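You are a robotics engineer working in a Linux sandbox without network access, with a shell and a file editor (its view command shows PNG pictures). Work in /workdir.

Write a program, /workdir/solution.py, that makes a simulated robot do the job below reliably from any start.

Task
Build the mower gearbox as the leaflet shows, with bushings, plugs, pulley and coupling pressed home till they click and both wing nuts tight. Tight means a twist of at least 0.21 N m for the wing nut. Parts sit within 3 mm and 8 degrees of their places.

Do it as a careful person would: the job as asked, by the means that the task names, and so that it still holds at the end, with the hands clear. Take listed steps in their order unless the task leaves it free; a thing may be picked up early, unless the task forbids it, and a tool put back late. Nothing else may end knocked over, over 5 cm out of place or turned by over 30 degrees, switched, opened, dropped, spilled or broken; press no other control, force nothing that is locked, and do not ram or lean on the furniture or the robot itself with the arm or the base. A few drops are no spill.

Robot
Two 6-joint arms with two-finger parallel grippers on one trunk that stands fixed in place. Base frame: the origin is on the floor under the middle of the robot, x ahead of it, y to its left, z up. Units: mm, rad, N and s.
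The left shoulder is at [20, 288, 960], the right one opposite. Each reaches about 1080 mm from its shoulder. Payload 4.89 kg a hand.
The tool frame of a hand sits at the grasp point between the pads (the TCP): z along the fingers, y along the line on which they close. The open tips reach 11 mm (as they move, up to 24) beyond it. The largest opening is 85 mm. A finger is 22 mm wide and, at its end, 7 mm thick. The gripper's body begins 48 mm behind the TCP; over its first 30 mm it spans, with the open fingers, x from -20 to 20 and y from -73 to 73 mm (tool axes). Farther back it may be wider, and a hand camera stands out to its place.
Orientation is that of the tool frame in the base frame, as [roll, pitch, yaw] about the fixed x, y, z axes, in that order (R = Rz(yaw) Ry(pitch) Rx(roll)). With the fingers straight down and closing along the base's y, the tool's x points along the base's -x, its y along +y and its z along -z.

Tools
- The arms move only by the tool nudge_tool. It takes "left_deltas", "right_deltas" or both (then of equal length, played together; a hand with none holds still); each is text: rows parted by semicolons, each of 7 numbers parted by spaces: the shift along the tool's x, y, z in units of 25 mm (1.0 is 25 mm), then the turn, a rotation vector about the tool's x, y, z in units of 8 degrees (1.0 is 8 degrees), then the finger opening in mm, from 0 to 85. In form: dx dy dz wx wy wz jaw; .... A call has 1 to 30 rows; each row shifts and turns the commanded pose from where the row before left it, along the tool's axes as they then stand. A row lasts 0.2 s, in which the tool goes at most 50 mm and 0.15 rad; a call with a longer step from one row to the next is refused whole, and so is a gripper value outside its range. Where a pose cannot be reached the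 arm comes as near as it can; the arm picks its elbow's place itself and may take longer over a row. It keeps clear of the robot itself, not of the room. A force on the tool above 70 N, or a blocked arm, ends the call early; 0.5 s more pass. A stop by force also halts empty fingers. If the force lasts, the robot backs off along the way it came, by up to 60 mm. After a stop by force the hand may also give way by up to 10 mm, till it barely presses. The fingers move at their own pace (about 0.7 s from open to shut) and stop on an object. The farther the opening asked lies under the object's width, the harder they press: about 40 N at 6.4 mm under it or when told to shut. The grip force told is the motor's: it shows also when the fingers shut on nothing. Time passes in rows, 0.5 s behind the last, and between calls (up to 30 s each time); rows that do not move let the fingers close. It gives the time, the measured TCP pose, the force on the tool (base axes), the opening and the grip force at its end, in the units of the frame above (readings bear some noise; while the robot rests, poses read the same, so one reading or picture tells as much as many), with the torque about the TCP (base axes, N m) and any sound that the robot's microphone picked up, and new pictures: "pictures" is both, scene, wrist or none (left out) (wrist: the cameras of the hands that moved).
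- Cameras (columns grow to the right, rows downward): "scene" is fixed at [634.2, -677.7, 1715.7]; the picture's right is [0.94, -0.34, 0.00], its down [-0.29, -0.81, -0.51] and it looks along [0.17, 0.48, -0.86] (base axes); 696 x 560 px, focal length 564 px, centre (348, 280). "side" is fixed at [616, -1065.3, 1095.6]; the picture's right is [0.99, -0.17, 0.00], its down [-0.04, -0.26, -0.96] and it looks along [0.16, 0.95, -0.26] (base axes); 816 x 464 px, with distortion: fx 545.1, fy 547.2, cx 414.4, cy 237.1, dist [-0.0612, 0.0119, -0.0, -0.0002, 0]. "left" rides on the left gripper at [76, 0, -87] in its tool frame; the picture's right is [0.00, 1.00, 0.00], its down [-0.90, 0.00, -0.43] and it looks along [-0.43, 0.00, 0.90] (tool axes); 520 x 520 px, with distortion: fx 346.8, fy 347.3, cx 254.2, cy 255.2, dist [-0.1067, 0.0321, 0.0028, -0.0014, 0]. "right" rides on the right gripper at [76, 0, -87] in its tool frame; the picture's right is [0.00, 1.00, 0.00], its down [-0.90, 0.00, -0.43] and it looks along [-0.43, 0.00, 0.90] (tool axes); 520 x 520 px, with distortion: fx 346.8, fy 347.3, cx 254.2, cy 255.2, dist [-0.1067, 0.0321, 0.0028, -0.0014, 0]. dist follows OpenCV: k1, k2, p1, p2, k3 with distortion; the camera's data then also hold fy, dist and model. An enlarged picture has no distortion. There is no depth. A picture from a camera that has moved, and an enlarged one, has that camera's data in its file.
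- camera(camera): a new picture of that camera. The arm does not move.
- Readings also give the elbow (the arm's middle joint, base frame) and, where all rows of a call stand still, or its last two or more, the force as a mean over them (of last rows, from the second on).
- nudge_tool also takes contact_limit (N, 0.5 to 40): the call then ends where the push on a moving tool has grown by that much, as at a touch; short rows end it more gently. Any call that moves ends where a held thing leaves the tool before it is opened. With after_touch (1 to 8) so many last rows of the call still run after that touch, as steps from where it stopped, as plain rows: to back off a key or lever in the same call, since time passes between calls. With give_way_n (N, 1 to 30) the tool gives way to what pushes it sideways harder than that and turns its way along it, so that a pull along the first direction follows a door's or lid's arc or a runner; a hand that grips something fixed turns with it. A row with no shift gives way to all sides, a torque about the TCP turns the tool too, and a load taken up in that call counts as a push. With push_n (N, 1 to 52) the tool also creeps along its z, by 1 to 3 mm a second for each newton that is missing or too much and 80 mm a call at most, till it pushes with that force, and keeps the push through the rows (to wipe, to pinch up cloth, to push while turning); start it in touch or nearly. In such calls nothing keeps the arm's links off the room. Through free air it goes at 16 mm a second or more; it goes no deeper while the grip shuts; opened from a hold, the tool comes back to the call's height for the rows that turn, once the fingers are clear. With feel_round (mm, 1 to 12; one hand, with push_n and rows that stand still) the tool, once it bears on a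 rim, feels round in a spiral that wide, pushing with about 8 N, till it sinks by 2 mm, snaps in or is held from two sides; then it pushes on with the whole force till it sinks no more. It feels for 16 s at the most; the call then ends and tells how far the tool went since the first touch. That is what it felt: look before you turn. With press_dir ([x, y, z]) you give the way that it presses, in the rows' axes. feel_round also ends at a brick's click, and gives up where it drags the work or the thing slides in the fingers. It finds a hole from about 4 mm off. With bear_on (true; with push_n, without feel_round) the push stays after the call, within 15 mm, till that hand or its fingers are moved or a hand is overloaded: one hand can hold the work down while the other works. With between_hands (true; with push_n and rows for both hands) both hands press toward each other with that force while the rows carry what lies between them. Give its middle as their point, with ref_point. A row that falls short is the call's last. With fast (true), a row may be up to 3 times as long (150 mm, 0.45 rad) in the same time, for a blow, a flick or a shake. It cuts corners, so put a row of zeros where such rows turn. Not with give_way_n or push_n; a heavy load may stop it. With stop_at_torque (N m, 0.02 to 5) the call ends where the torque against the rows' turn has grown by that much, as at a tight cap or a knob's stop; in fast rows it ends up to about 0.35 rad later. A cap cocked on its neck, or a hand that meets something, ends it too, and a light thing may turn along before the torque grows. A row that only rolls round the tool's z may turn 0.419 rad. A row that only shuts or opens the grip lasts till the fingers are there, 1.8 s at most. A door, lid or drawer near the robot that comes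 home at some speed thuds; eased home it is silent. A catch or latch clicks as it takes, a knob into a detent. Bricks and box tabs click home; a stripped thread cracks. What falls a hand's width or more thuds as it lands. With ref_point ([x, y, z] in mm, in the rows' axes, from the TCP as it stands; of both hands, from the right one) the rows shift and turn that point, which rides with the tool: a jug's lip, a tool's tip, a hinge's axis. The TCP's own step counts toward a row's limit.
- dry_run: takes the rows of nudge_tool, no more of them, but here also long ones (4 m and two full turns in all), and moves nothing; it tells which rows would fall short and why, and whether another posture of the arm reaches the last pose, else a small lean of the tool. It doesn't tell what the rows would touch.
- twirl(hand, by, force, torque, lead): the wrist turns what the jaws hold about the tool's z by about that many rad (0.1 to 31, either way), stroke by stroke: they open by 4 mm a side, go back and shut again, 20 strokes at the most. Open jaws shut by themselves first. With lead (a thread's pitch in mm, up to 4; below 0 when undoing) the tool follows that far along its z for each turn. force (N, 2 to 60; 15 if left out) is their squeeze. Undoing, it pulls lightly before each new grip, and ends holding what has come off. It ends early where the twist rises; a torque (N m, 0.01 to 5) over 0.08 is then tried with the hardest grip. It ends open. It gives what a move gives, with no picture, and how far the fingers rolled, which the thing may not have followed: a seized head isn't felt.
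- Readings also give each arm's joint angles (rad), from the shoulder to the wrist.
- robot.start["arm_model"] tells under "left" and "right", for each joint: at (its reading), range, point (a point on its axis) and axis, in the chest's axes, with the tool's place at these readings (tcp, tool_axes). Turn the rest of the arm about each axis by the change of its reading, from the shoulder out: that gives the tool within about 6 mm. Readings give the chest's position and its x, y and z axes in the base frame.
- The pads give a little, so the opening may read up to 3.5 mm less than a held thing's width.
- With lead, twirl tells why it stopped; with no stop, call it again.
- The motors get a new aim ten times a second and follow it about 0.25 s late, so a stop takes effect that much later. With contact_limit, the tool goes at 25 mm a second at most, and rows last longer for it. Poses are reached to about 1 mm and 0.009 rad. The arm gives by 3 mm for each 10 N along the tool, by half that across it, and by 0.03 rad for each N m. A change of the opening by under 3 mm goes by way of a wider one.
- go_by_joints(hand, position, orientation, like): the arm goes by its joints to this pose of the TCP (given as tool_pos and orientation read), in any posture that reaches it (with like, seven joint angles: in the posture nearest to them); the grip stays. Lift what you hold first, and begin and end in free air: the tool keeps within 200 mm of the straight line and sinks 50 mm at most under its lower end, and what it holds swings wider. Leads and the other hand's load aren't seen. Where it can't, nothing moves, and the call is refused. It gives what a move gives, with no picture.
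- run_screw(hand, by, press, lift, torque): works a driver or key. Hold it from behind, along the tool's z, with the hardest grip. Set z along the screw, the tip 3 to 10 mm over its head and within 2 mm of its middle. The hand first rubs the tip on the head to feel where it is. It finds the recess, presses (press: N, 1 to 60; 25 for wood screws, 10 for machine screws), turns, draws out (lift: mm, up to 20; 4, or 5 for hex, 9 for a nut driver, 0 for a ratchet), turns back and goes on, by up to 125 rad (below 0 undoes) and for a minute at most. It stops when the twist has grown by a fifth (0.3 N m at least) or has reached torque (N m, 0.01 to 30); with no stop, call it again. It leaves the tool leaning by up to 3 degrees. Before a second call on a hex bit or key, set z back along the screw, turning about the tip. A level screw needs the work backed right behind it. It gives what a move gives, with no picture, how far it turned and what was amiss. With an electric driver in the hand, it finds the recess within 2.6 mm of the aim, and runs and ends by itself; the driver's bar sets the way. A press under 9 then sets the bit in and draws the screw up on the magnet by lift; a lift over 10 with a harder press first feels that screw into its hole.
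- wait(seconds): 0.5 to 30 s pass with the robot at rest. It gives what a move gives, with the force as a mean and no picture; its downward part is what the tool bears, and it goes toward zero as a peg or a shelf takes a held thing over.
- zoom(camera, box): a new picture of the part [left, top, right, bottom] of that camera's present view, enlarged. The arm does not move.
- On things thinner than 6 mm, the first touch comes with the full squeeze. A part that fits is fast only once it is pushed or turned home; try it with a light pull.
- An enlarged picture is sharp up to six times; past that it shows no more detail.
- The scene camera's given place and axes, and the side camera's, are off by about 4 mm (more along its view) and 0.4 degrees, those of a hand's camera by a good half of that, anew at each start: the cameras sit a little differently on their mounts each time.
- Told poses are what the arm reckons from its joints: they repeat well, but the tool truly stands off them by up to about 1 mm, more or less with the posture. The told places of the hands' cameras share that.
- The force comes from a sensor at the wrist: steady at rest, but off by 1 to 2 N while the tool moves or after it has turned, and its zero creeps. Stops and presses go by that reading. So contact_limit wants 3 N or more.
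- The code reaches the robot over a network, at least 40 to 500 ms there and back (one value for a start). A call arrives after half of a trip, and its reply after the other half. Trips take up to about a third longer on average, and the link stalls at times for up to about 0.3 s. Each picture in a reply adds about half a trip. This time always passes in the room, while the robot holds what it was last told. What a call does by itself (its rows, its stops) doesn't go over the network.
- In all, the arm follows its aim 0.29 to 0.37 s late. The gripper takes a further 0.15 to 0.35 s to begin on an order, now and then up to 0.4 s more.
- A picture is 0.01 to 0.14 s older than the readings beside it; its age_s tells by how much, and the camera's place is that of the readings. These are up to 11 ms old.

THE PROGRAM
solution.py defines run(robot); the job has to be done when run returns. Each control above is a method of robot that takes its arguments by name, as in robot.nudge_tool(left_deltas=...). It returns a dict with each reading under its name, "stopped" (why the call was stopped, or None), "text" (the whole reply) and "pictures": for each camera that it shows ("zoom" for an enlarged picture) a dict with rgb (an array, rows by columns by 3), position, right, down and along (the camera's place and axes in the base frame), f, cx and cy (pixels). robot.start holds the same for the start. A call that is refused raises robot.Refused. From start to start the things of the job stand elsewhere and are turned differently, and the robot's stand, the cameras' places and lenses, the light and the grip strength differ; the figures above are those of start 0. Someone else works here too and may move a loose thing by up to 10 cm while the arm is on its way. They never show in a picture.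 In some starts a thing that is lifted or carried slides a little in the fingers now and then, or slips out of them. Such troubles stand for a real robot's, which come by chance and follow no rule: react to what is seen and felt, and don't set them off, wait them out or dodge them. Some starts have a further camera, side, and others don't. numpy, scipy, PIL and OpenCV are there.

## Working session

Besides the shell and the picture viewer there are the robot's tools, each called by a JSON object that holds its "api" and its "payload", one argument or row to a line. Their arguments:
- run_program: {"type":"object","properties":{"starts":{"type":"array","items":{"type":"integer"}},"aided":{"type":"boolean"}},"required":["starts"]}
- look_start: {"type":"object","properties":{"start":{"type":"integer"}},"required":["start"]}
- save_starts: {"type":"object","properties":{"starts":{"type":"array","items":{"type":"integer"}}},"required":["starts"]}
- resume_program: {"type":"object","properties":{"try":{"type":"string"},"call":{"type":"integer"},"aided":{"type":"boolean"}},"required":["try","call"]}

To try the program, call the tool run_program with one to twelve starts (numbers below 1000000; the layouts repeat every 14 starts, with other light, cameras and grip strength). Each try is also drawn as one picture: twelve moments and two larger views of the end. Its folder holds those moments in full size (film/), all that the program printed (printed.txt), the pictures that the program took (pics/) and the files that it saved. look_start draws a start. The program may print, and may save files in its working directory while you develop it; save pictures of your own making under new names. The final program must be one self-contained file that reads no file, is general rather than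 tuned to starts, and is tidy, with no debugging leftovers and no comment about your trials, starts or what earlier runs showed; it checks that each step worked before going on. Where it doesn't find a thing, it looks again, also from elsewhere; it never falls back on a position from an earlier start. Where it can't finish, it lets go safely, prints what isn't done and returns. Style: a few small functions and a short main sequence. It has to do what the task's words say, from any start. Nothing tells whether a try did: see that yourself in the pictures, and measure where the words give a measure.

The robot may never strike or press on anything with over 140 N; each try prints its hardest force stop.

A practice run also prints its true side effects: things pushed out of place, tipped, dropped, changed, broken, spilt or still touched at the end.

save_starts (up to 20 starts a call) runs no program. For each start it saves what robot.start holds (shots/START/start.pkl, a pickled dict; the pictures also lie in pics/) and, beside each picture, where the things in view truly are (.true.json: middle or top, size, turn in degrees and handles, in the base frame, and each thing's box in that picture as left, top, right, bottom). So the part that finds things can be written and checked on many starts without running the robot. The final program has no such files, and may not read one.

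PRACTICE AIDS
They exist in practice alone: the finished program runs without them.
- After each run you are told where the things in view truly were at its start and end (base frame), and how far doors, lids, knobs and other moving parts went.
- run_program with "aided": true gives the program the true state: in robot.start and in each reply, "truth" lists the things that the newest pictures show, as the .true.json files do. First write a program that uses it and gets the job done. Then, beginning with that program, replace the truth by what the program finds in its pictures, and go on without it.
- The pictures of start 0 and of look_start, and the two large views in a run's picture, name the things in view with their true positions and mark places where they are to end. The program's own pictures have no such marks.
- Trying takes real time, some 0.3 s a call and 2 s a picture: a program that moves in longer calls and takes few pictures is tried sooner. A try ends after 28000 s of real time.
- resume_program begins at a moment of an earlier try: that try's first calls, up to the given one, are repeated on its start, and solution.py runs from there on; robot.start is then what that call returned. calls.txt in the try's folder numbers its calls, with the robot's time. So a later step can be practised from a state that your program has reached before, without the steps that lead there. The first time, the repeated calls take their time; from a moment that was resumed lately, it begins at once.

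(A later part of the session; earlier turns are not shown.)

```bash
cd /workdir/dev/src; cat 60_work.py 90_dev.py
```

```text
# ---------------------------------------------------------------- handling

def twists(thing, pivot, moves, spins):
    """Slack for fit(): these moves, and these spins about the pivot."""
    swung = [np.r_[np.cross(np.radians(spin), thing.middle - pivot), spin] for spin in spins]
    return np.array([np.r_[move, 0, 0, 0] for move in moves] + swung).T


def round_about(thing, margin):
    return (thing.points()[:, None] + margin * np.vstack([np.eye(3), -np.eye(3)])).reshape(-1, 3)


def look_closely(bench, plan, thing):
    """Takes the open hand over the thing. Returns the thing as it shows from there, or None if it is gone."""
    bench.hover(plan.arm, plan.grip, plan.width + 2 * plan.spare, 40)
    view = plan.arm.look(round_about(thing, 16))
    swing = thing.period / 2 if thing.period <= 90 else np.degrees(6 / max(thing.span, 15))
    slack = STANDING if thing.period < 360 else np.c_[np.diag([5, 5, 0.3, 1, 1, 10]), np.r_[0, 0, 0, 10 * thing.pose[:3, 2]]]
    found = locate(view, thing, 12, swing, slack, thing.neighbours(bench.things))
    say("close", found, found.middle - thing.middle, show=(view, found))  # dev
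    if thing.sure and found.score < thing.score:
        return thing
    if found.score < SEEN - 0.05:
        bench.forget(thing)
        return None
    bench.loose[bench.loose.index(thing)] = found
    return found


def pick(plan):
    """Goes down from over the part and grips it. Returns whether it is held."""
    arm = plan.arm
    on_the_table = headroom(plan.grip, hand_boxes(plan.width, plan.width, 0), np.zeros((1, 3))) < 1
    arm.go(shift(z=arm.pose[2, 3] - plan.grip[2, 3]) @ plan.grip)
    arm.go(shift(z=-1.2 * on_the_table) @ plan.grip, 5.0, contact_limit=10)
    if arm.pose[2, 3] < plan.grip[2, 3] + 2.5:
        arm.grip(0)
    say("picked", arm.width, plan.width, (arm.pose - plan.grip)[:3, 3])  # dev
    if arm.jaw == 0 and 3 < arm.width < plan.width + 7:
        across = arm.pose[:3, 1]
        arm.hold(plan.part.moved(across * (across @ (arm.pose - plan.grip)[:3, 3])))
        return True
    arm.grip(min(max(plan.width, arm.width) + 2 * plan.spare, 85))
    arm.rise(50)
    return False


def best_guess(view, guesses, moves, doubt=0.0, others=()):
    """Of all these things at all these moves, the one that matches best, less the doubt about each."""
    scores = np.array([scan(view, guess, moves, 0.8, others) for guess in guesses]) - doubt
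    k, m = np.unravel_index(scores.argmax(), scores.shape)
    return guesses[k].moved(moves[m])


def see_held(arm, view, others=(), height_known=False):
    """Measures how the part lies in the fingers. It may have slid along the pads or turned on them."""
    part, across = arm.load, arm.pose[:3, 1]
    pivot, axis, ahead = carried(arm.pose, UP * 18), part.pose[:3, 2], np.cross(across, UP)

    def settle(guess, rise, swing):
        slack = twists(guess, pivot, (1.2 * ahead, 0.7 * across, rise * UP), (swing * across, 0.7 * ahead, 5 * axis))
        return fit([view], guess, slack, 1.5, others)

    moves = grid(1.6, 0.8, (ahead, across)).reshape(-1, 3)
    rolled = best_guess(view, rolls(part), moves, 0.02 * norm(moves, axis=1), others)
    steady = settle(rolled, 0.3, 1.5)
    angles, moves = np.arange(-16, 17, 2), grid((8, 0 if height_known else 16), 0.8, (ahead, UP)).reshape(-1, 3)
    swung = [Thing(part.kind, shift(*pivot) @ turn(*angle * across) @ shift(*-pivot) @ rolled.pose) for angle in angles]
    doubt = 0.008 * np.abs(angles)[:, None] + 0.015 * np.abs(moves @ ahead) + 0.004 * np.abs(moves[:, 2])
    slid = settle(best_guess(view, swung, moves, doubt, others), 0.3 if height_known else 3, 2)
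    found = slid if slid.score > steady.score + 0.04 else steady
    say("SLID" if found is slid else "held", "steady %.2f" % steady.score, steady.middle - part.middle, "tilt %.1f" % tilt(steady.pose),  # dev
        "slid %.2f" % slid.score, slid.middle - part.middle, "tilt %.1f" % tilt(slid.pose), show=(view, found))  # dev
    if found.score > 0.25:
        arm.hold(found)


def stood_at(part, foot, yaw=None, period=360):
    """The part's pose upright on this foot, turned to the yaw (give or take periods) if one is given."""
    lean = np.cross(part.pose[:3, 2], UP)
    pose = turn(*unit(lean) * tilt(part.pose)) @ shift(*-part.pose[:3, 3]) @ part.pose
    spin = 0 if yaw is None else wrapped(yaw - heading(pose[:3, 0]), period)
    return shift(*foot) @ turn(z=spin) @ pose


def set_down(bench, arm, goal, drop):
    """Puts the held part on the table; the goal is the hand's pose for that."""
    bench.travel(arm, shift(z=14) @ goal)
    see_held(arm, arm.look(round_about(arm.load, 10)))
    if tilt(arm.load.pose) < 25:
        arm.carry(stood_at(arm.load, arm.load.pose[:3, 3]))
    arm.sink(arm.load.points()[:, 2].min() - TABLE - drop, 5, 2.0)
    part = arm.load
    bench.loose.append(part.moved(UP * (TABLE - part.points()[:, 2].min())))
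    bench.ghosts.clear()
    say("set down", part)  # dev
    arm.let_go()


def empty_hand(bench):
    """Sets down what the hand may still hold, on a free spot, and lifts it clear."""
    arm = bench.busy
    if arm.held:
        arm.grip(0)
        lean, tops, boxes = yaw_and_lean(arm.pose)[1], bench.tops(), hand_boxes(arm.width, arm.width + 8, 2)
        goals = [goal for spot in free_spots(bench, arm.load)
                 for goal in end_poses(arm.load, arm.pose, lean, Target(spot, 0, None, 0, 0))]
        set_down(bench, arm, max(goals, key=lambda goal: (arm.reaches(goal, 60), min(headroom(goal, boxes, tops), 0))), -1)
    arm.rise(np.clip(TABLE + 180 - arm.pose[2, 3], 0, 60))


def is_over(arm, pose):
    return norm((arm.pose - pose)[:2, 3]) < 13 and norm(turn_between(arm.pose, pose)) < 14


def fetch(bench, kind, seat):
    """Gets a part of this kind into a hand that can put it on the seat. Returns the plan for that."""
    for _ in range(14):
        if bench.missing(kind):
            search(bench, kind)
        parts = [thing for thing in bench.loose if thing.kind == kind]
        if not parts:
            raise Trouble(f"no {kind} was found")
        thing = min(parts, key=lambda part: norm(part.middle - seat.point))
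        thing = look_closely(bench, plan_for(bench, thing, seat), thing)
        plan = thing and plan_for(bench, thing, seat)
        if not plan or not is_over(plan.arm, plan.grip):
            continue
        if not pick(plan):
            bench.forget(thing)
            continue
        bench.loose.remove(thing)
        if plan.target is seat:
            return plan
        set_down(bench, plan.arm, plan.goal, plan.drop)
    raise Trouble(f"the {kind} could not be picked up")


# ---------------------------------------------------------------- assembly

# A seat lies so far along the base from its middle (away from the yellow label), so far across, so high.
Step = namedtuple("Step", "kind along across height")
H1, H2, H3, H4 = (hole[0, 3] for hole in HOLES)
COVER = Step("cover", 0, 0, 41.5)
STEPS = [*(Step("bushing", hole, 0, 16) for hole in (H1, H2, H3, H4)),
         Step("pinion", H1, 0, 16), Step("pin", H2, 0, 16), Step("pin", H3, 0, 16),
         Step("gear", H2, 0, 37), Step("spacer", H3, 0, 37),
         Step("gear", H3, 0, 48),
         Step("spacer", H2, 0, 58), Step("output", H4, 0, 16),
         Step("gasket", 0, 0, 40), COVER,
         Step("nut", 0, -STUD, 75.5), Step("nut", 0, STUD, 75.5),
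         Step("plug", H2, 0, 83.5), Step("plug", H3, 0, 83.5), Step("pulley", H1, 0, 79.8), Step("coupling", H4, 0, 79.8)]
SEATED = 3.0
LIGHT_PRESS = 7.0
TIGHT = 0.42  # N m at the wrist: twice what the leaflet asks, as the sensor's zero creeps


def frame_of(bench, step):
    """The thing whose holes or studs set the step's seat."""
    base = bench.fixtures["base"]
    if COVER not in bench.built or step.kind in ("cover", "nut"):
        return base
    cover = bench.built[COVER]
    return Thing("cover", stood_at(cover, np.r_[cover.pose[:2, 3], TABLE + COVER.height], heading(base.pose[:3, 0])))


def seat_in(frame, step):
    seat = frame.pose @ shift(step.along, step.across)
    seat[2, 3] = TABLE + step.height
    return seat


def height_over_seat(part, step):
    return part.pose[2, 3] - TABLE - step.height


def wanted_yaw(bench, step, seat):
    """The yaw that the part must have, and its period; a wheel's teeth must fall between its mate's."""
    if step.kind in ("gasket", "cover"):
        return heading(seat[:3, 0]), 180
    if step.kind in ("gear", "output"):
        mate = [thing for thing in bench.fixed if thing.kind in ("pinion", "gear")][-1]
        way = heading(seat[:3, 3] - mate.middle)
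        return way + 180 - 18 * (heading(mate.pose[:3, 0]) - way) / 30, 18
    return None, 360


def align(bench, arm, step, height_known=False):
    """Brings the held part down to just over its seat's mouth, looking at both together on the way."""
    frame, mouth = frame_of(bench, step), TABLE + HANDLING[step.kind].mouth
    near = [thing for thing in frame.neighbours(bench.built.values(), 0) if thing.kind != frame.kind]
    for gap in (8, 4.5, 2):
        foot = np.r_[seat_in(frame, step)[:2, 3], min(mouth, TABLE + 75)]
        view = arm.look(np.vstack([round_about(arm.load, 8), square(foot, 28)]))
        see_held(arm, view, arm.load.neighbours(bench.fixed, 0), height_known)
        seen = fit([view], frame, np.diag([0.6, 0.6, 0.02, 0.001, 0.001, 0.1]), 1.5, [arm.load] + near)
        seat = seat_in(seen, step)
        goal = stood_at(arm.load, np.r_[seat[:2, 3], mouth + gap], *wanted_yaw(bench, step, seat))
        say("align", "frame %.2f" % seen.score, seen.middle - frame.middle, "move", (goal - arm.load.pose)[:3, 3], turn_between(arm.load.pose, goal), show=(view, seen))  # dev
        arm.carry(goal)


def insert(bench, plan, step):
    """Lowers the held part into its seat. Where it sticks, each touch lets it centre itself a little;
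    then it feels round, and then it is drawn back and aimed anew. Teeth on teeth are turned apart."""
    arm, how = plan.arm, HANDLING[step.kind]
    mouth = how.mouth - step.height
    bench.travel(arm, shift(z=mouth + 14) @ plan.goal)
    align(bench, arm, step)
    for attempt in range(15):
        arm.sink(height_over_seat(arm.load, step) - plan.drop, 7)
        over = height_over_seat(arm.load, step)
        say("sunk", over, arm.force)  # dev
        if over < how.high:
            return
        if step.kind in ("gear", "output") and over < 14:
            arm.rise(2.5)
            arm.carry(arm.load.moved(spin=UP * 3.5 * (attempt % 7 + 1) * (-1) ** attempt).pose)
        elif attempt % 5 == 2:
            arm.send([[0] * 6 + [arm.jaw]] * 3, push_n=7, feel_round=3, press_dir=list(-arm.pose[2, :3]))
        elif attempt % 5 == 3:
            at_mouth = abs(over - mouth) < 6
            if at_mouth:
                arm.hold(arm.load.moved(UP * (mouth - 0.5 - over)))
            arm.rise(mouth + 12 - height_over_seat(arm.load, step))
            align(bench, arm, step, at_mouth)
    raise Mishap(f"the {step.kind} does not go in")


def place(bench, step):
    """Fetches the step's part and leaves it on its seat."""
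    how, seat = HANDLING[step.kind], seat_in(frame_of(bench, step), step)
    facings = heading(seat[:3, 0]) + np.array([0, 180]) if step.kind in ("gasket", "cover") else None
    plan = fetch(bench, step.kind, Target(seat[:3, 3], 0, facings, how.low, how.high))
    insert(bench, plan, step)
    bench.built[step] = Thing(step.kind, stood_at(plan.arm.load, seat[:3, 3]))
    plan.arm.let_go()


def see_on_seat(bench, step, view):
    """How high, and turned which way, the step's part shows over its seat in this view."""
    part = bench.built[step]
    others = part.neighbours(bench.fixed, 0)
    part = part.moved(-UP * height_over_seat(part, step))
    period = part.period if part.period < 180 or part.kind == "nut" else 0
    turns = [part.moved(spin=UP * yaw) for yaw in np.arange(-period / 2, period / 2 + 0.1, 3)]
    moves = np.arange(-1.5, HANDLING[step.kind].mouth - step.height + 2, 0.75)[:, None] * UP
    guess = best_guess(view, turns, moves, 0.004 * np.minimum(moves[:, 2], 20), others)
    found = fit([view], guess, np.diag([0.1, 0.1, 2, 0.2, 0.2, 3]), 1.5, others)
    say("inspect", found, found.middle - part.middle, show=(view, found))  # dev
    return found


def inspect(bench, step, within):
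    """Whether the step's part shows within this height of its seat; if it does not, other sides are looked from."""
    arm, part = bench.busy, bench.built[step]
    top = carried(part.pose, UP * part.shape.height)
    arm.rise(max(0, top[2] + 42 - arm.pose[2, 3]))
    first = arm.look(np.vstack([part.points() - 4 * UP, part.points() + 14 * UP, square(top, 20)]))
    best = Thing(step.kind, part.pose, 0.0)
    for view in itertools.chain([first], (look_at(bench, top, 200, part.shape.size + 25, yaw) for yaw in (0, 60))):
        seen = see_on_seat(bench, step, view) if view else best
        if seen.score > max(0.3, best.score - 0.1):
            bench.built[step] = best = seen
            if height_over_seat(seen, step) < within:
                return True
    if not best.score:
        bench.last_seen[step.kind] = bench.built.pop(step).middle
        raise Mishap(f"the {step.kind} is not on its seat")
    return False


def over_top(bench, top, gap):
    """An arm and a pose in which its fingertips, this far apart, rest on the point and have room."""
    tops = bench.tops()
    tops = tops[norm(tops[:, :2] - top[:2], axis=1) > 26]
    arms = sorted(bench.arms, key=lambda arm: arm is not bench.busy)
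    for lean, arm, more in itertools.product((0, 8, 16, 24), arms, (0, 30, -30, 60, -60, 90, -90, 135, -135, 180)):
        pose = shift(*top) @ down(yaw_and_lean(arm.pose)[0] + more, lean) @ shift(-PAD * (lean > 0), 0, -tip_depth(gap))
        if arm.reaches(pose, 60) and headroom(pose, hand_boxes(gap, gap, 2), tops) > 2:
            return arm, pose
    raise Trouble("the fingers cannot get there to press")


def press(bench, step, force):
    """Presses on the step's part with the fingertips, again as long as it gives."""
    part, gap = bench.built[step], HANDLING[step.kind].gap
    high = height_over_seat(part, step)
    arm, pose = over_top(bench, carried(part.pose, UP * (part.shape.height - high)), gap)
    bench.hover(arm, shift(z=high) @ pose, gap, 10)
    arm.go(shift(z=high + 4) @ pose, 5.0, contact_limit=6)
    for _ in range(4):
        before = arm.pose[2, 3]
        arm.go(shift(z=-2 - force / 1.75) @ pose, 2.0, contact_limit=force)
        say("pressed", step.kind, force, (arm.pose - pose)[:3, 3], arm.force, bench.sounds["snap"] - bench.sounds["pop"])  # dev
        if not pose[2, 3] + 1.5 < arm.pose[2, 3] < before - 0.5:
            break
    arm.rise(45)


def all_clicked(bench):
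    """Whether as many parts have snapped in, less those that have popped out, as are meant to."""
    return bench.sounds["snap"] - bench.sounds["pop"] >= sum(HANDLING[step.kind].press > 0 for step in bench.built)


def press_home(bench, step):
    """Presses the step's part until it clicks, and lightly on each hole's stack while something has popped out."""
    stacks = {other.along: other for other in bench.built if other.kind not in ("pin", "gasket", "cover", "nut")}
    covered = ("gear", "spacer") if COVER in bench.built else ()
    for harder in (1, 1.3, 1.6):
        if HANDLING[step.kind].press:
            press(bench, step, harder * HANDLING[step.kind].press)
        for other in sorted(stacks.values(), key=lambda other: abs(other.along - step.along)):
            if other.kind not in covered and not all_clicked(bench):
                press(bench, other, harder * LIGHT_PRESS)
        if all_clicked(bench):
            return


def turn_nut(arm):
    """Turns the gripped nut by half a turn or until it is tight. Returns the angle, and whether it is."""
    start, zero = arm.bearing(arm.pose)[3], arm.torque[2]
    if not arm.roll(min(180, arm.posture(arm.pose)[2] + 150), 15.1, stop_at_torque=0.2, push_n=2):
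        for count in range(12):
            if arm.torque[2] - zero > TIGHT or count > 3 and arm.torque[2] - zero < 0.15 or arm.posture(arm.pose)[2] < -168:
                break
            arm.roll(4, 5)
    angle, twist = start - arm.bearing(arm.pose)[3], arm.torque[2] - zero
    say("stroke", angle, "twist %.2f" % twist, arm.force)  # dev
    return angle, twist > TIGHT


def tighten(bench, step):
    """Runs the wing nut down its stud, grip by grip, until it is tight."""
    for stroke in range(26):
        nut = bench.built[step]
        poses = [shift(*nut.pose[:3, 3] + UP * (2.5 + tip_depth(14))) @ down(heading(nut.pose[:3, 0]) + half) for half in (0, 180)]
        arm = max(bench.arms, key=lambda arm: arm.posture(poses[0])[0])
        pose = max(poses, key=lambda pose: (arm.reaches(pose), arm.posture(pose)[2]))
        if stroke == 0:
            bench.hover(arm, pose, 24, 21)
        else:
            arm.rise(21)
            arm.roll(arm.bearing(arm.pose)[3] - arm.bearing(pose)[3], 23)
            arm.go(shift(z=21) @ pose)
        arm.go(pose, 12.0)
        arm.grip(0)
        if abs(arm.width - 14) > 3:
            arm.grip(24)
            raise Mishap("the wing nut was not gripped")
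        angle, tight = turn_nut(arm)
        foot = nut.pose[:3, 3] - UP * np.clip(height_over_seat(nut, step), 0, angle / 360)
        bench.built[step] = Thing("nut", stood_at(nut, foot, yaw_and_lean(arm.pose)[0]))
        arm.grip(24)
        if tight:
            return
    raise Mishap("the wing nut does not get tight")


def make_fast(bench, step):
    """Tightens or presses the placed part as it needs, and checks it. One that stays high is to be taken again."""
    if step.kind == "nut":
        if inspect(bench, step, 10):
            tighten(bench, step)
    elif HANDLING[step.kind].press:
        inspect(bench, step, 25)
        press_home(bench, step)
    elif step.kind != "gasket" and not inspect(bench, step, SEATED):
        press(bench, step, LIGHT_PRESS)
    if not inspect(bench, step, SEATED):
        bench.loose.append(bench.built.pop(step))
        raise Mishap(f"the {step.kind} does not go down on its seat")
    bench.built[step] = bench.built[step].moved(-UP * height_over_seat(bench.built[step], step))
    if not all_clicked(bench) and not HANDLING[step.kind].press:
        press_home(bench, step)
    if not all_clicked(bench):
        raise Trouble("a pressed part does not click home")


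def note_loss(bench, step, part):
    """A part that has left the fingers right over its seat may well be on it; else it has to be searched for."""
    seat = seat_in(frame_of(bench, step), step)
    bench.ghosts.clear()
    bench.last_seen[part.kind] = part.middle
    if norm((part.pose - seat)[:2, 3]) < 4:
        bench.built[step] = Thing(part.kind, stood_at(part, seat[:3, 3]))


def install(bench, step):
    """Does one step of the leaflet, and does it over where it goes wrong."""
    say("STEP", step.kind)  # dev
    for attempt in range(8):
        try:
            if attempt:
                empty_hand(bench)
            if step not in bench.built:
                place(bench, step)
            return make_fast(bench, step)
        except Lost as lost:
            say("LOST", lost.part)  # dev
            note_loss(bench, step, lost.part)
        except Mishap as mishap:
            say("again", mishap)  # dev
            print(f"Trying again: {mishap}.")
    raise Trouble(f"the {step.kind} could not be seated")


def stand_clear(bench):
    """Leaves the hands empty and away from the table."""
    with contextlib.suppress(Lost):
        empty_hand(bench)
    bench.travel(bench.busy, bench.busy.home, 85)


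def run(robot):
    bench, to_do = Bench(robot), list(STEPS)
    dev_start(bench)  # dev
    try:
        survey(bench)
        dev_survey(bench)  # dev
        while to_do:
            install(bench, to_do[0])
            del to_do[0]
    except (Trouble, robot.Refused) as trouble:
        print(f"Stopped: {trouble}. Not done: {', '.join(step.kind for step in to_do)}.")
    dev_end(bench)  # dev
    with contextlib.suppress(Trouble, robot.Refused):
        stand_clear(bench)


# ---------------------------------------------------------------- dev
import pickle, time
def print_log(*words):
    with open("log.txt", "a") as f: print(*words, file=f)


DEV = dict(n=0, clock=0, truth=[], bench=None, k=0)
np.set_printoptions(precision=2, suppress=True, linewidth=200)


def log(arm, reply):
    DEV["clock"] = reply["clock"]
    if reply["stopped"] and "changed by as much" not in reply["stopped"] and "torque grew" not in reply["stopped"]:
        print_log("   stop:", reply["stopped"][:150], arm.pose[:3, 3], "w", arm.width)
    for line in reply["text"].splitlines():
        if line.startswith("heard"): print_log("   ", line)


def keep_view(arm, view, reply):
    DEV["n"] += 1; view.n = DEV["n"]; DEV["truth"] = reply.get("truth") or []
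    rec = dict(T=view.pose, tool=arm.pose, side=arm.side, width=arm.width, white=view.white, f=view.f, lens=view.lens, truth=DEV["truth"],
               png=cv2.imencode(".png", view.rgb)[1], held=arm.held and (arm.held.kind, arm.held.pose),
               fixed=[(t.kind, t.pose) for t in DEV["bench"].fixed], loose=[(t.kind, t.pose) for t in DEV["bench"].loose])
    pickle.dump(rec, open("v%03d.pkl" % view.n, "wb"))


def brief(x):
    if isinstance(x, Thing): return "%s(%.1f %.1f %.1f y%.0f t%.0f s%.2f)" % (x.kind, *x.pose[:3, 3], heading(x.pose[:3, 0]), tilt(x.pose), x.score)
    if isinstance(x, float): return "%.1f" % x
    if isinstance(x, np.ndarray): return "[" + " ".join("%.1f" % v for v in x.ravel()) + "]"
    if isinstance(x, tuple): return "(" + " ".join("%.2f" % v if isinstance(v, float) else brief(v) for v in x) + ")"
    return str(x)


def say(*words, show=None):
    print_log("%4.0f" % DEV["clock"], *map(brief, words), "v%d" % show[0].n if show else "")
    if show:
        with open("shown.pkl", "ab") as f: pickle.dump((words[0], show[0].n, show[1].kind, show[1].pose, show[1].score), f)


def dev_start(bench):
    DEV["bench"] = bench


def dev_survey(bench):
    say("survey", *[t for t in bench.things], "cpu %.0f" % time.process_time())



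def dev_end(bench):
    import resource; say("END", dict(bench.sounds), "cpu %.0f" % time.process_time(), "rss", resource.getrusage(0).ru_maxrss // 1024)
    print("END", DEV["clock"], DEV.get("drops"), len(bench.built), dict(snap=bench.sounds["snap"], pop=bench.sounds["pop"]))
```

```bash
cd /workdir/dev/src; cat 40_bench.py 50_plan.py
```

```text
# ---------------------------------------------------------------- the bench

COUNTS = {"bushing": 4, "pinion": 1, "pin": 2, "gear": 2, "spacer": 2, "output": 1, "gasket": 1, "cover": 1,
          "nut": 2, "plug": 2, "pulley": 1, "coupling": 1}
BIG_THINGS = {  # where to look first, the pose to try there, and how far the thing may be turned from it
    "base": ((870, -200), turn(z=-90), 25), "rack": ((930, -330), turn(z=-90), 45),
    "leaflet": ((1050, -50), np.eye(4), 25), "gasket": ((900, 200), shift(z=14), 90), "cover": ((800, 220), np.eye(4), 90),
}
SMALL_THINGS = [kind for kind in COUNTS if kind not in ("pin", *BIG_THINGS)]
CELLS = [np.array([x, y, TABLE]) for row, y in enumerate((-570, -360, -150, 60, 270))
         for x in (690, 860, 1030)[::1 - 2 * (row % 2)]]
SEEN = 0.38


class Bench:
    """The arms and all that is known to be on the table."""

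    def __init__(self, robot):
        self.sounds = Counter()
        self.arms = [Arm(robot, side, self.sounds) for side in ("right", "left")]
        self.busy = self.arms[0]
        self.fixtures = {}   # by kind: what stays where it is
        self.built = {}      # by step: the parts on their seats
        self.loose = []      # the parts still to be taken
        self.ghosts = []     # what a closer look or a grip has shown not to be there
        self.last_seen = {}  # by kind: where a missing part was

    @property
    def fixed(self):
        return [*self.fixtures.values(), *self.built.values()]

    @property
    def things(self):
        return self.fixed + self.loose

    def missing(self, kind):
        return sum(thing.kind == kind for thing in self.things) < COUNTS[kind]

    def forget(self, thing):
        self.loose.remove(thing)
        self.ghosts.append(thing)
        self.last_seen[thing.kind] = thing.middle

    def tops(self, but=None):
        """The highest point over each bit of the table that something covers."""
        points = np.vstack([[0, 0, 0]] + [thing.points() for thing in self.things if thing is not but])
        points = points[np.argsort(-points[:, 2])]
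        return points[np.unique(np.round(points[:, :2] / 2) @ (1, 4096), return_index=True)[1]]

    def travel(self, arm, goal, jaw=None):
        """Takes the arm to the goal, once the other one is out of the way."""
        if arm is not self.busy:
            self.busy.travel(self.busy.home, self.tops())
            self.busy = arm
        arm.travel(goal, self.tops(), jaw)

    def hover(self, arm, pose, jaw, least):
        """Takes the hand over this pose, clear of all that it will pass between."""
        clear = headroom(pose, hand_boxes(0, jaw, 5), self.tops())
        self.travel(arm, shift(z=max(least, 16 - clear)) @ pose, jaw)


def square(centre, reach):
    return centre + grid(reach, reach).reshape(-1, 3)


def on_table(point):
    return np.r_[point[:2], TABLE]


def viewpoint(bench, point, distance, yaw, lean, arms):
    """An arm and a pose, near this yaw and lean, from which its camera has the point in the middle."""
    arms = arms or sorted(bench.arms, key=lambda arm: norm(point - arm.shoulder) - 60 * (arm is bench.busy))
    tops, boxes = bench.tops(), hand_boxes(85, 85, 5)
    changes = itertools.product((0, -25, 25, -50, 50), range(0, 41, 8), range(len(arms)), (0, 30, 60))
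    for more_yaw, more_lean, k, farther in sorted(changes, key=lambda change: np.abs(change) @ (1, 1, 20, 0.2)):
        axes = down(yaw + more_yaw, lean + more_lean)
        pose = shift(*point - (axes @ TOLD_MOUNT @ shift(z=distance + farther))[:3, 3]) @ axes
        if arms[k].reaches(pose) and headroom(pose, boxes, tops) > 12:
            return arms[k], pose
    return None, None


def look_at(bench, point, distance, reach, yaw=0.0, lean=0.0, arms=None):
    """A view of the square round the point, or None where no camera gets there."""
    arm, pose = viewpoint(bench, point, distance, yaw, lean, arms)
    if arm is None:
        return None
    with contextlib.suppress(Mishap):
        bench.travel(arm, pose, 85)
        return arm.look(point + square(0, reach) @ (arm.pose @ TOLD_MOUNT)[:3, :3].T)


def find_big(bench, kind):
    """Finds one of the large things in a wide view, from elsewhere if that leaves doubt."""
    place, stance, swing = BIG_THINGS[kind]
    best = Thing(kind, stance, 0.0)
    for move, yaw in (((0, 0), 0), ((-120, -80), 20), ((0, 150), -25), ((0, -150), 25), ((80, 0), -25)):
        point = on_table(np.add(place, move))
        view = look_at(bench, point, 520, 300, yaw, 8)
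        guesses = candidates(view, Thing(kind, shift(*point) @ stance), 220, 6, swing, least=0.15)[:3] if view else []
        best = best_of([best] + [locate(view, locate(view, guess, 9, 3), 4) for guess in guesses])
        say("big", best)  # dev
        if best.score > 0.45:
            break
    if best.score < 0.3:
        raise Trouble(f"the {kind} was not found")
    return best


def calibrate(bench, arm, things):
    """Looks at the things from all sides to learn how the arm's camera sits; the base comes first.
    Returns the things as measured, with the base standing where it was known to."""
    outlooks = [(205, yaw, 0) for yaw in (-135, -45, 45, 135)] + [(260, 0, 28), (420, 0, 0)]
    shots = []
    for k, thing in reversed(list(enumerate(things))):
        for distance, yaw, lean in outlooks if k == len(things) - 1 else outlooks[1:3]:
            view = look_at(bench, on_table(thing.middle) + 35 * UP, distance, 80, yaw, lean, [arm])
            shots += [(view, k)] if view else []
    arm.mount, measured = adjust_mount(shots, things)
    offset = (things[0].pose - measured[0].pose)[:3, 3] * (UP if len(things) == 1 else 1)
    arm.offset += offset
    arm.pose = shift(*offset) @ arm.pose
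    say("mount", arm.side, arm.mount[:3, 3], turn_between(np.eye(4), arm.mount), offset, len(shots))  # dev
    return [thing.moved(offset) for thing in measured]


def same_spot(a, b):
    return norm((a.middle - b.middle)[:2]) < 0.8 * max(a.span, b.span, 10)


def take_stock(bench, found):
    """Adds the best of what was found to the loose things, but none twice and none too many."""
    for thing in sorted(found, key=lambda thing: -thing.score - 0.2 * (thing.kind == "gear")):
        doubt = 0.1 * sum(ghost.kind == thing.kind and same_spot(thing, ghost) for ghost in bench.ghosts)
        taken = [] if thing.sure else bench.loose + [other for other in bench.fixed if other.kind == thing.kind]
        if thing.score - doubt > SEEN and bench.missing(thing.kind) and not any(same_spot(thing, other) for other in taken):
            bench.loose.append(thing)
            say("stock", thing) if bench.built or bench.ghosts or bench.last_seen else None  # dev


def sweep(bench, cells, yaw, known):
    """Looks over the cells for small parts that stand upright."""
    found = []
    for cell in cells:
        view = look_at(bench, cell, 420, 143, yaw)
        for kind in SMALL_THINGS if view else ():
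            found += detect(view, Thing(kind, shift(*cell)), 135, 2.2, COUNTS[kind] + 1, known)
    return found


def look_round(bench, kind, point, distance, reach):
    """The stray edges round the point, as they show from three sides."""
    views = [look_at(bench, point, distance, reach, yaw) for yaw in (0, 70, -70)]
    return [Strays(view, kind, bench.things, point) for view in views if view]


def examine(bench, kind, place):
    """Looks for a part that lies any way round the place, and checks from close by what it finds."""
    shape, known = SHAPES[kind], bench.things
    distance, reach = (520, 220) if kind in BIG_THINGS else (420, 130)
    strays = look_round(bench, kind, place, distance, reach + shape.size / 2)
    guesses = any_way(strays, kind, place, reach) if strays else []
    for stray, stance in itertools.product(strays[:2], shape.stances):
        guesses += detect(stray.view, Thing(kind, shift(*place) @ stance), reach, reach / 60, 1, known)
    best = best_match(strays, guesses, known) if guesses else None
    say("examined", place, best, getattr(best, "parts", 0), show=best and (strays[0].view, best))  # dev
    if best and best.score > 0.27:
        strays = look_round(bench, kind, best.middle, 190 + shape.size, 25 + shape.size) or strays
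        guesses = [climb(strays, guess, 1.2, guess.neighbours(known, 0)) for guess in unlike(guesses, 5) if same_spot(guess, best)]
        best = polish(strays, best_match(strays, guesses + [best], known), known)
        say("checked", best, show=(strays[0].view, best))  # dev
        take_stock(bench, [best])


def search(bench, kind):
    """Looks for a missing part: round where it was last seen, then all over, and at last for everything anew."""
    say("search", kind, bench.last_seen.get(kind))  # dev
    near = on_table(bench.last_seen.get(kind, CELLS[4]))
    cells = CELLS[::2] if kind in BIG_THINGS else CELLS
    for place in [near] + sorted(cells, key=lambda cell: norm(cell - near)):
        examine(bench, kind, place)
        if not bench.missing(kind):
            return
    found = sweep(bench, CELLS, 60, bench.fixed)
    bench.loose, bench.ghosts = [thing for thing in bench.loose if thing.sure or thing.kind not in SMALL_THINGS], []
    take_stock(bench, found)


def survey(bench):
    """Finds everything on the table and sets both cameras true."""
    (right, left), fixtures = bench.arms, bench.fixtures
    left.travel(left.home, bench.tops())
    for kind in ("base", "rack", "leaflet"):
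        fixtures[kind] = find_big(bench, kind)
    bench.loose = [Thing("pin", fixtures["rack"].pose @ hole @ shift(z=6)) for hole in RACK_HOLES[2:]]
    fixtures["base"] = calibrate(bench, right, [fixtures["base"]])[0]
    found = sweep(bench, CELLS[:9], 0, bench.things)
    bench.loose += [find_big(bench, "gasket"), find_big(bench, "cover")]
    fixtures["stand"] = Thing("stand", shift(z=-14) @ bench.loose[-2].pose)
    bench.loose[-1] = calibrate(bench, left, [fixtures["base"], bench.loose[-1]])[1]
    take_stock(bench, found + sweep(bench, CELLS[9:], 0, bench.things))
    for kind in filter(bench.missing, COUNTS):
        search(bench, kind)

# ---------------------------------------------------------------- planning

# band: the stretch of the part's axis that the pads may cover. mouth: where, over the table, its foot meets
# what guides it. low, high: how far over its seat it is let go at best and at worst. press: the force that
# clicks it home. gap: how far the fingertips part to press on it without touching a pin in its middle.
Handling = namedtuple("Handling", "band mouth low high press gap", defaults=(0, 0))
HANDLING = {
    "bushing": Handling((11, 21), 34, 9, 14, press=10, gap=13),
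    "pinion": Handling((60, 83), 37, -1, 6),
    "pin": Handling((48, 66), 37, -1, 6),
    "gear": Handling((11.5, 21), 82, 0, 5, gap=14),
    "spacer": Handling((2, 11), 82, 1, 20, gap=13),
    "output": Handling((62, 83), 37, -1, 6),
    "gasket": Handling((-3, 1.5), 91, 1, 18),
    "cover": Handling((36, 48), 91, -1, 2.5),
    "nut": Handling((2, 14), 91, 4.5, 10),
    "plug": Handling((7.5, 14.6), 89.5, 1.5, 4, press=12),
    "pulley": Handling((20, 27), 99, 3, 13, press=9),
    "coupling": Handling((13, 22), 99, 8, 17, press=24),
}
GASKET_GRIPS = [(turn(z=half) @ at, cost) for half in (0, 180) for at, cost in
                [(shift(x, 36.35), 0) for x in (-36, 36)]
                + [(shift(1.5 * PITCH) @ turn(z=-a) @ shift(y=36.35), 25) for a in (30, 60, 90, 120, 150)]]
LEANS = np.arange(-65, 66, 5)
Target = namedtuple("Target", "point tilt facings low high")
Plan = namedtuple("Plan", "part target arm grip width spare goal drop")


def is_lying(thing):
    return 50 < tilt(thing.pose) < 130


def pinch_points(thing, target):
    """Where the fingertips' edge may cross the thing, with the hand's yaw there and what that costs.
    To be moved as it is, a lying thing may be taken by its ends, or so that it swings round as the fingers shut."""
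    (low, high), axis = HANDLING[thing.kind].band, thing.pose[:3, 2]
    if is_lying(thing) and thing.kind != "gasket":
        shares = (0.8,) if thing.kind == "nut" else (0, 0.3, 0.6)
        grips = [(carried(thing.pose, UP * (low + share * (high - low))), 0, 40 * share) for share in shares]
        grips += [(thing.middle, 0, 30)] * int(target.point[2] == TABLE)
        if target.tilt is None:
            grips += [(thing.middle, off, 30 + abs(off)) for off in (20, -20, 40, -40)]
            grips += [(thing.middle + aside * np.cross(axis, UP), 90, 40 + abs(aside)) for aside in (0, 7, -7)]
        return [(point, heading(axis) + off + half, cost) for point, off, cost in grips for half in (0, 180)]
    point = thing.middle + np.sign(axis[2]) * axis * (low - thing.shape.height / 2)
    if thing.kind == "gasket":
        places = [(thing.pose @ at, cost) for at, cost in GASKET_GRIPS]
        grips = [(at[:3, 3] + UP * max(low, TABLE + 0.2 - at[2, 3]), heading(at[:3, 0]) + half, cost) for at, cost in places for half in (0, 180)]
    elif thing.shape.symmetry == 180:
        grips = [(point, heading(thing.pose[:3, 0]) + yaw, yaw % 180 / 2) for yaw in (0, 90, 180, 270)]
    else:
        grips = [(point, yaw, 0) for yaw in range(0, 360, 15)]
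    return [(point, yaw, cost + 300 * max(0, abs(axis @ turn(z=yaw)[:3, 1]) - 0.09)) for point, yaw, cost in grips]


def pinch(thing, point, yaw, lean):
    """The pose of the fingertips' middle for this grip. Leaning, they take the thing near their lower corner."""
    if is_lying(thing):
        sine, room = abs(np.sin(np.radians(lean))), point[2] - thing.points()[:, 2].min() - 1.5
        aside = np.clip(PAD - room / max(sine, 0.01), 0, PAD - 2)
        return shift(*point) @ down(yaw, lean) @ shift(-np.sign(lean) * aside, 0, np.clip(room - PAD * sine, 0, 4))
    up = thing.pose[:3, 2] * np.sign(thing.pose[2, 2])
    sine = np.sin(np.radians(lean + slant(up, yaw)))
    aside = min(7, 14 * abs(sine))
    return shift(*point + up * (PAD - aside) * abs(sine)) @ down(yaw, lean) @ shift(-np.sign(sine) * aside)


def squared(thing, tips):
    """The thing as it lies once the pads have shut on it, unless they take it by its ends or by its edge."""
    axis, across = thing.pose[:3, 2], tips[:3, 1]
    if abs(axis @ across) > 0.9 or thing.kind == "gasket":
        return thing
    spin = unit(np.cross(across, axis)) * np.degrees(np.arcsin(axis @ across))
    return Thing(thing.kind, shift(*tips[:3, 3]) @ turn(*spin) @ shift(*-tips[:3, 3]) @ thing.pose)


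def girth(thing, tips):
    """From where to where, along the closing line, the thing lies between pads with these tips."""
    x, y, z = carried(inv(tips), thing.points()).T
    between = y[(np.abs(x) < PAD) & (z < 0) & (z > -37) & (np.abs(y) < (8 if thing.kind == "gasket" else 45))]
    return (between.min(), between.max()) if len(between) else (0, 0)


def either_way(thing):
    """The thing, and turned end for end if that makes no difference to it."""
    flipped = Thing(thing.kind, thing.pose @ shift(z=thing.shape.height) @ turn(x=180))
    return [thing, flipped] if thing.shape.two_way and is_lying(thing) else [thing]


def lean_cost(lean):
    return abs(lean) * (0.5 if lean > 0 else 0.75) + lean ** 2 / 100


def grip_options(bench, thing, target):
    """The arms, grips and margins with which the thing could be brought to the target's tilt, cheapest first."""
    options, as_it_is = [], target.tilt is None
    for part in either_way(thing):
        for (point, yaw, cost), lean in itertools.product(pinch_points(part, target), LEANS):
            swings = [0] if as_it_is else {wrapped(slant(part.pose[:3, 2], yaw) - side) for side in (-target.tilt, target.tilt)}
            for swing, arm, margin in itertools.product(swings, bench.arms, (4.0, 1.5)):
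                effort = abs(wrapped(yaw - yaw_and_lean(arm.pose)[0])) / 30 + 6 * (arm is not bench.busy) + 14 * (margin < 3)
                if abs(lean + swing) <= LEANS[-1]:
                    options.append((cost + effort + lean_cost(lean) + lean_cost(lean + swing),
                                    arm, margin, part, point, yaw, lean, lean + swing))
    return [option[1:] for option in sorted(options, key=lambda option: option[0])]


def end_poses(part, grip, end_lean, target):
    """The hand's poses in which the part so gripped is at the target, the least turned first."""
    held = Thing(part.kind, down(0, end_lean) @ inv(grip) @ part.pose)
    foot = np.r_[held.middle[:2], held.points()[:, 2].min()]
    facing = heading(held.pose[:3, 2 if is_lying(held) else 0])
    yaws = np.arange(0, 360, 15) if target.facings is None else np.array(target.facings) - facing
    return [shift(*target.point) @ turn(z=yaw) @ shift(*-foot) @ down(0, end_lean)
            for yaw in sorted(yaws, key=lambda yaw: abs(wrapped(yaw - yaw_and_lean(grip)[0])) + abs(wrapped(yaw)) / 2)]


def hand_room(pose, width, spare, margin, tops):
    """The headroom of a hand that opens by the spare from this width; its tips need no margin to the table."""
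    return headroom(pose, hand_boxes(width, width + 2 * spare, margin), tops, TABLE - margin * abs(pose[2, 0]))


def plan_move(bench, thing, target):
    """The best way to take the thing to the target, or None."""
    tops, drops = bench.tops(thing), {}
    rise = min(max(target.point[2] + 90 - TABLE, 90), 840 - target.point[2] + 25)

    def drop_at(arm, pose, width, margin):
        key = (arm.side, margin, round(width), *np.round(pose[:3].ravel(), 1))
        if key not in drops:
            drops[key] = max(target.low, 0.8 - hand_room(pose, width, 4, margin, tops)) if arm.reaches(pose, rise) else np.inf
        return drops[key]

    for arm, margin, part, point, yaw, lean, end_lean in grip_options(bench, thing, target):
        tips = pinch(part, point, yaw, lean)
        if not arm.reaches(tips @ shift(z=-24), 60):
            continue
        low, high = girth(part, tips)
        width, spare = high - low, margin + 2.5
        grip = tips @ shift(y=(low + high) / 2, z=-tip_depth(width))
        lift = max(0, 0.1 - hand_room(grip, width, spare, margin, tops)) if 4 < width < 70 else np.inf
        if lift > 2 * is_lying(part):
            continue
        part, grip = squared(part, tips), shift(z=lift) @ grip
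        for goal in end_poses(part, grip, end_lean, target):
            drop = drop_at(arm, goal, width, margin)
            if drop <= max(target.low, target.high - 1.5):
                return Plan(part, target, arm, grip, width, spare, goal, drop)
    return None


def free_spots(bench, thing):
    """Places on the table before the base with room for the thing and the hand, the handiest first."""
    base, tops = bench.fixtures["base"].middle, bench.tops(thing)
    spots = (np.r_[base[:2], TABLE] + (-65, -50, 0) + grid((80, 340), 20)).reshape(-1, 3)
    room = cKDTree(tops[:, :2]).query(spots[:, :2])[0] - thing.shape.size
    cost = norm((spots - base)[:, :2] + (130, 0), axis=1) + 0.5 * norm(spots - thing.middle, axis=1) - 6 * np.minimum(room, 50)
    chosen = []
    for spot in spots[room > 8][np.argsort(cost[room > 8])]:
        if all(norm(spot - other) > 70 for other in chosen):
            chosen.append(spot)
    return chosen[:4]


def way_stations(bench, thing):
    """Where to set the thing down if it cannot go to its seat at once: upright, else on its side,
    else so far round that it falls upright, else as it is."""
    slopes = [tilt(pose) for pose in thing.shape.stances if 45 < tilt(pose) < tilt(thing.pose) - 20][:1]
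    slopes += [60] * int(tilt(thing.pose) > 130)
    drops = {0: 0.5 if thing.shape.height > 40 else 5.5, 60: 20}
    return [Target(spot, slope, None if slope == 0 else (180, 150, 210), -1, drops.get(slope, 4))
            for slope in [0, *slopes, None] for spot in free_spots(bench, thing)]


def plan_for(bench, thing, seat):
    """The plan that takes the thing to its seat, or else to a way station."""
    plan = plan_move(bench, thing, seat)
    for target in () if plan else way_stations(bench, thing):
        plan = plan or plan_move(bench, thing, target)
    if plan is None:
        raise Trouble(f"no hand can take the {thing.kind}")
    say("plan", thing, plan.arm.side, yaw_and_lean(plan.grip), yaw_and_lean(plan.goal), (plan.width, plan.spare, plan.drop), "seat" if plan.target is seat else plan.target.point)  # dev
    return plan
```

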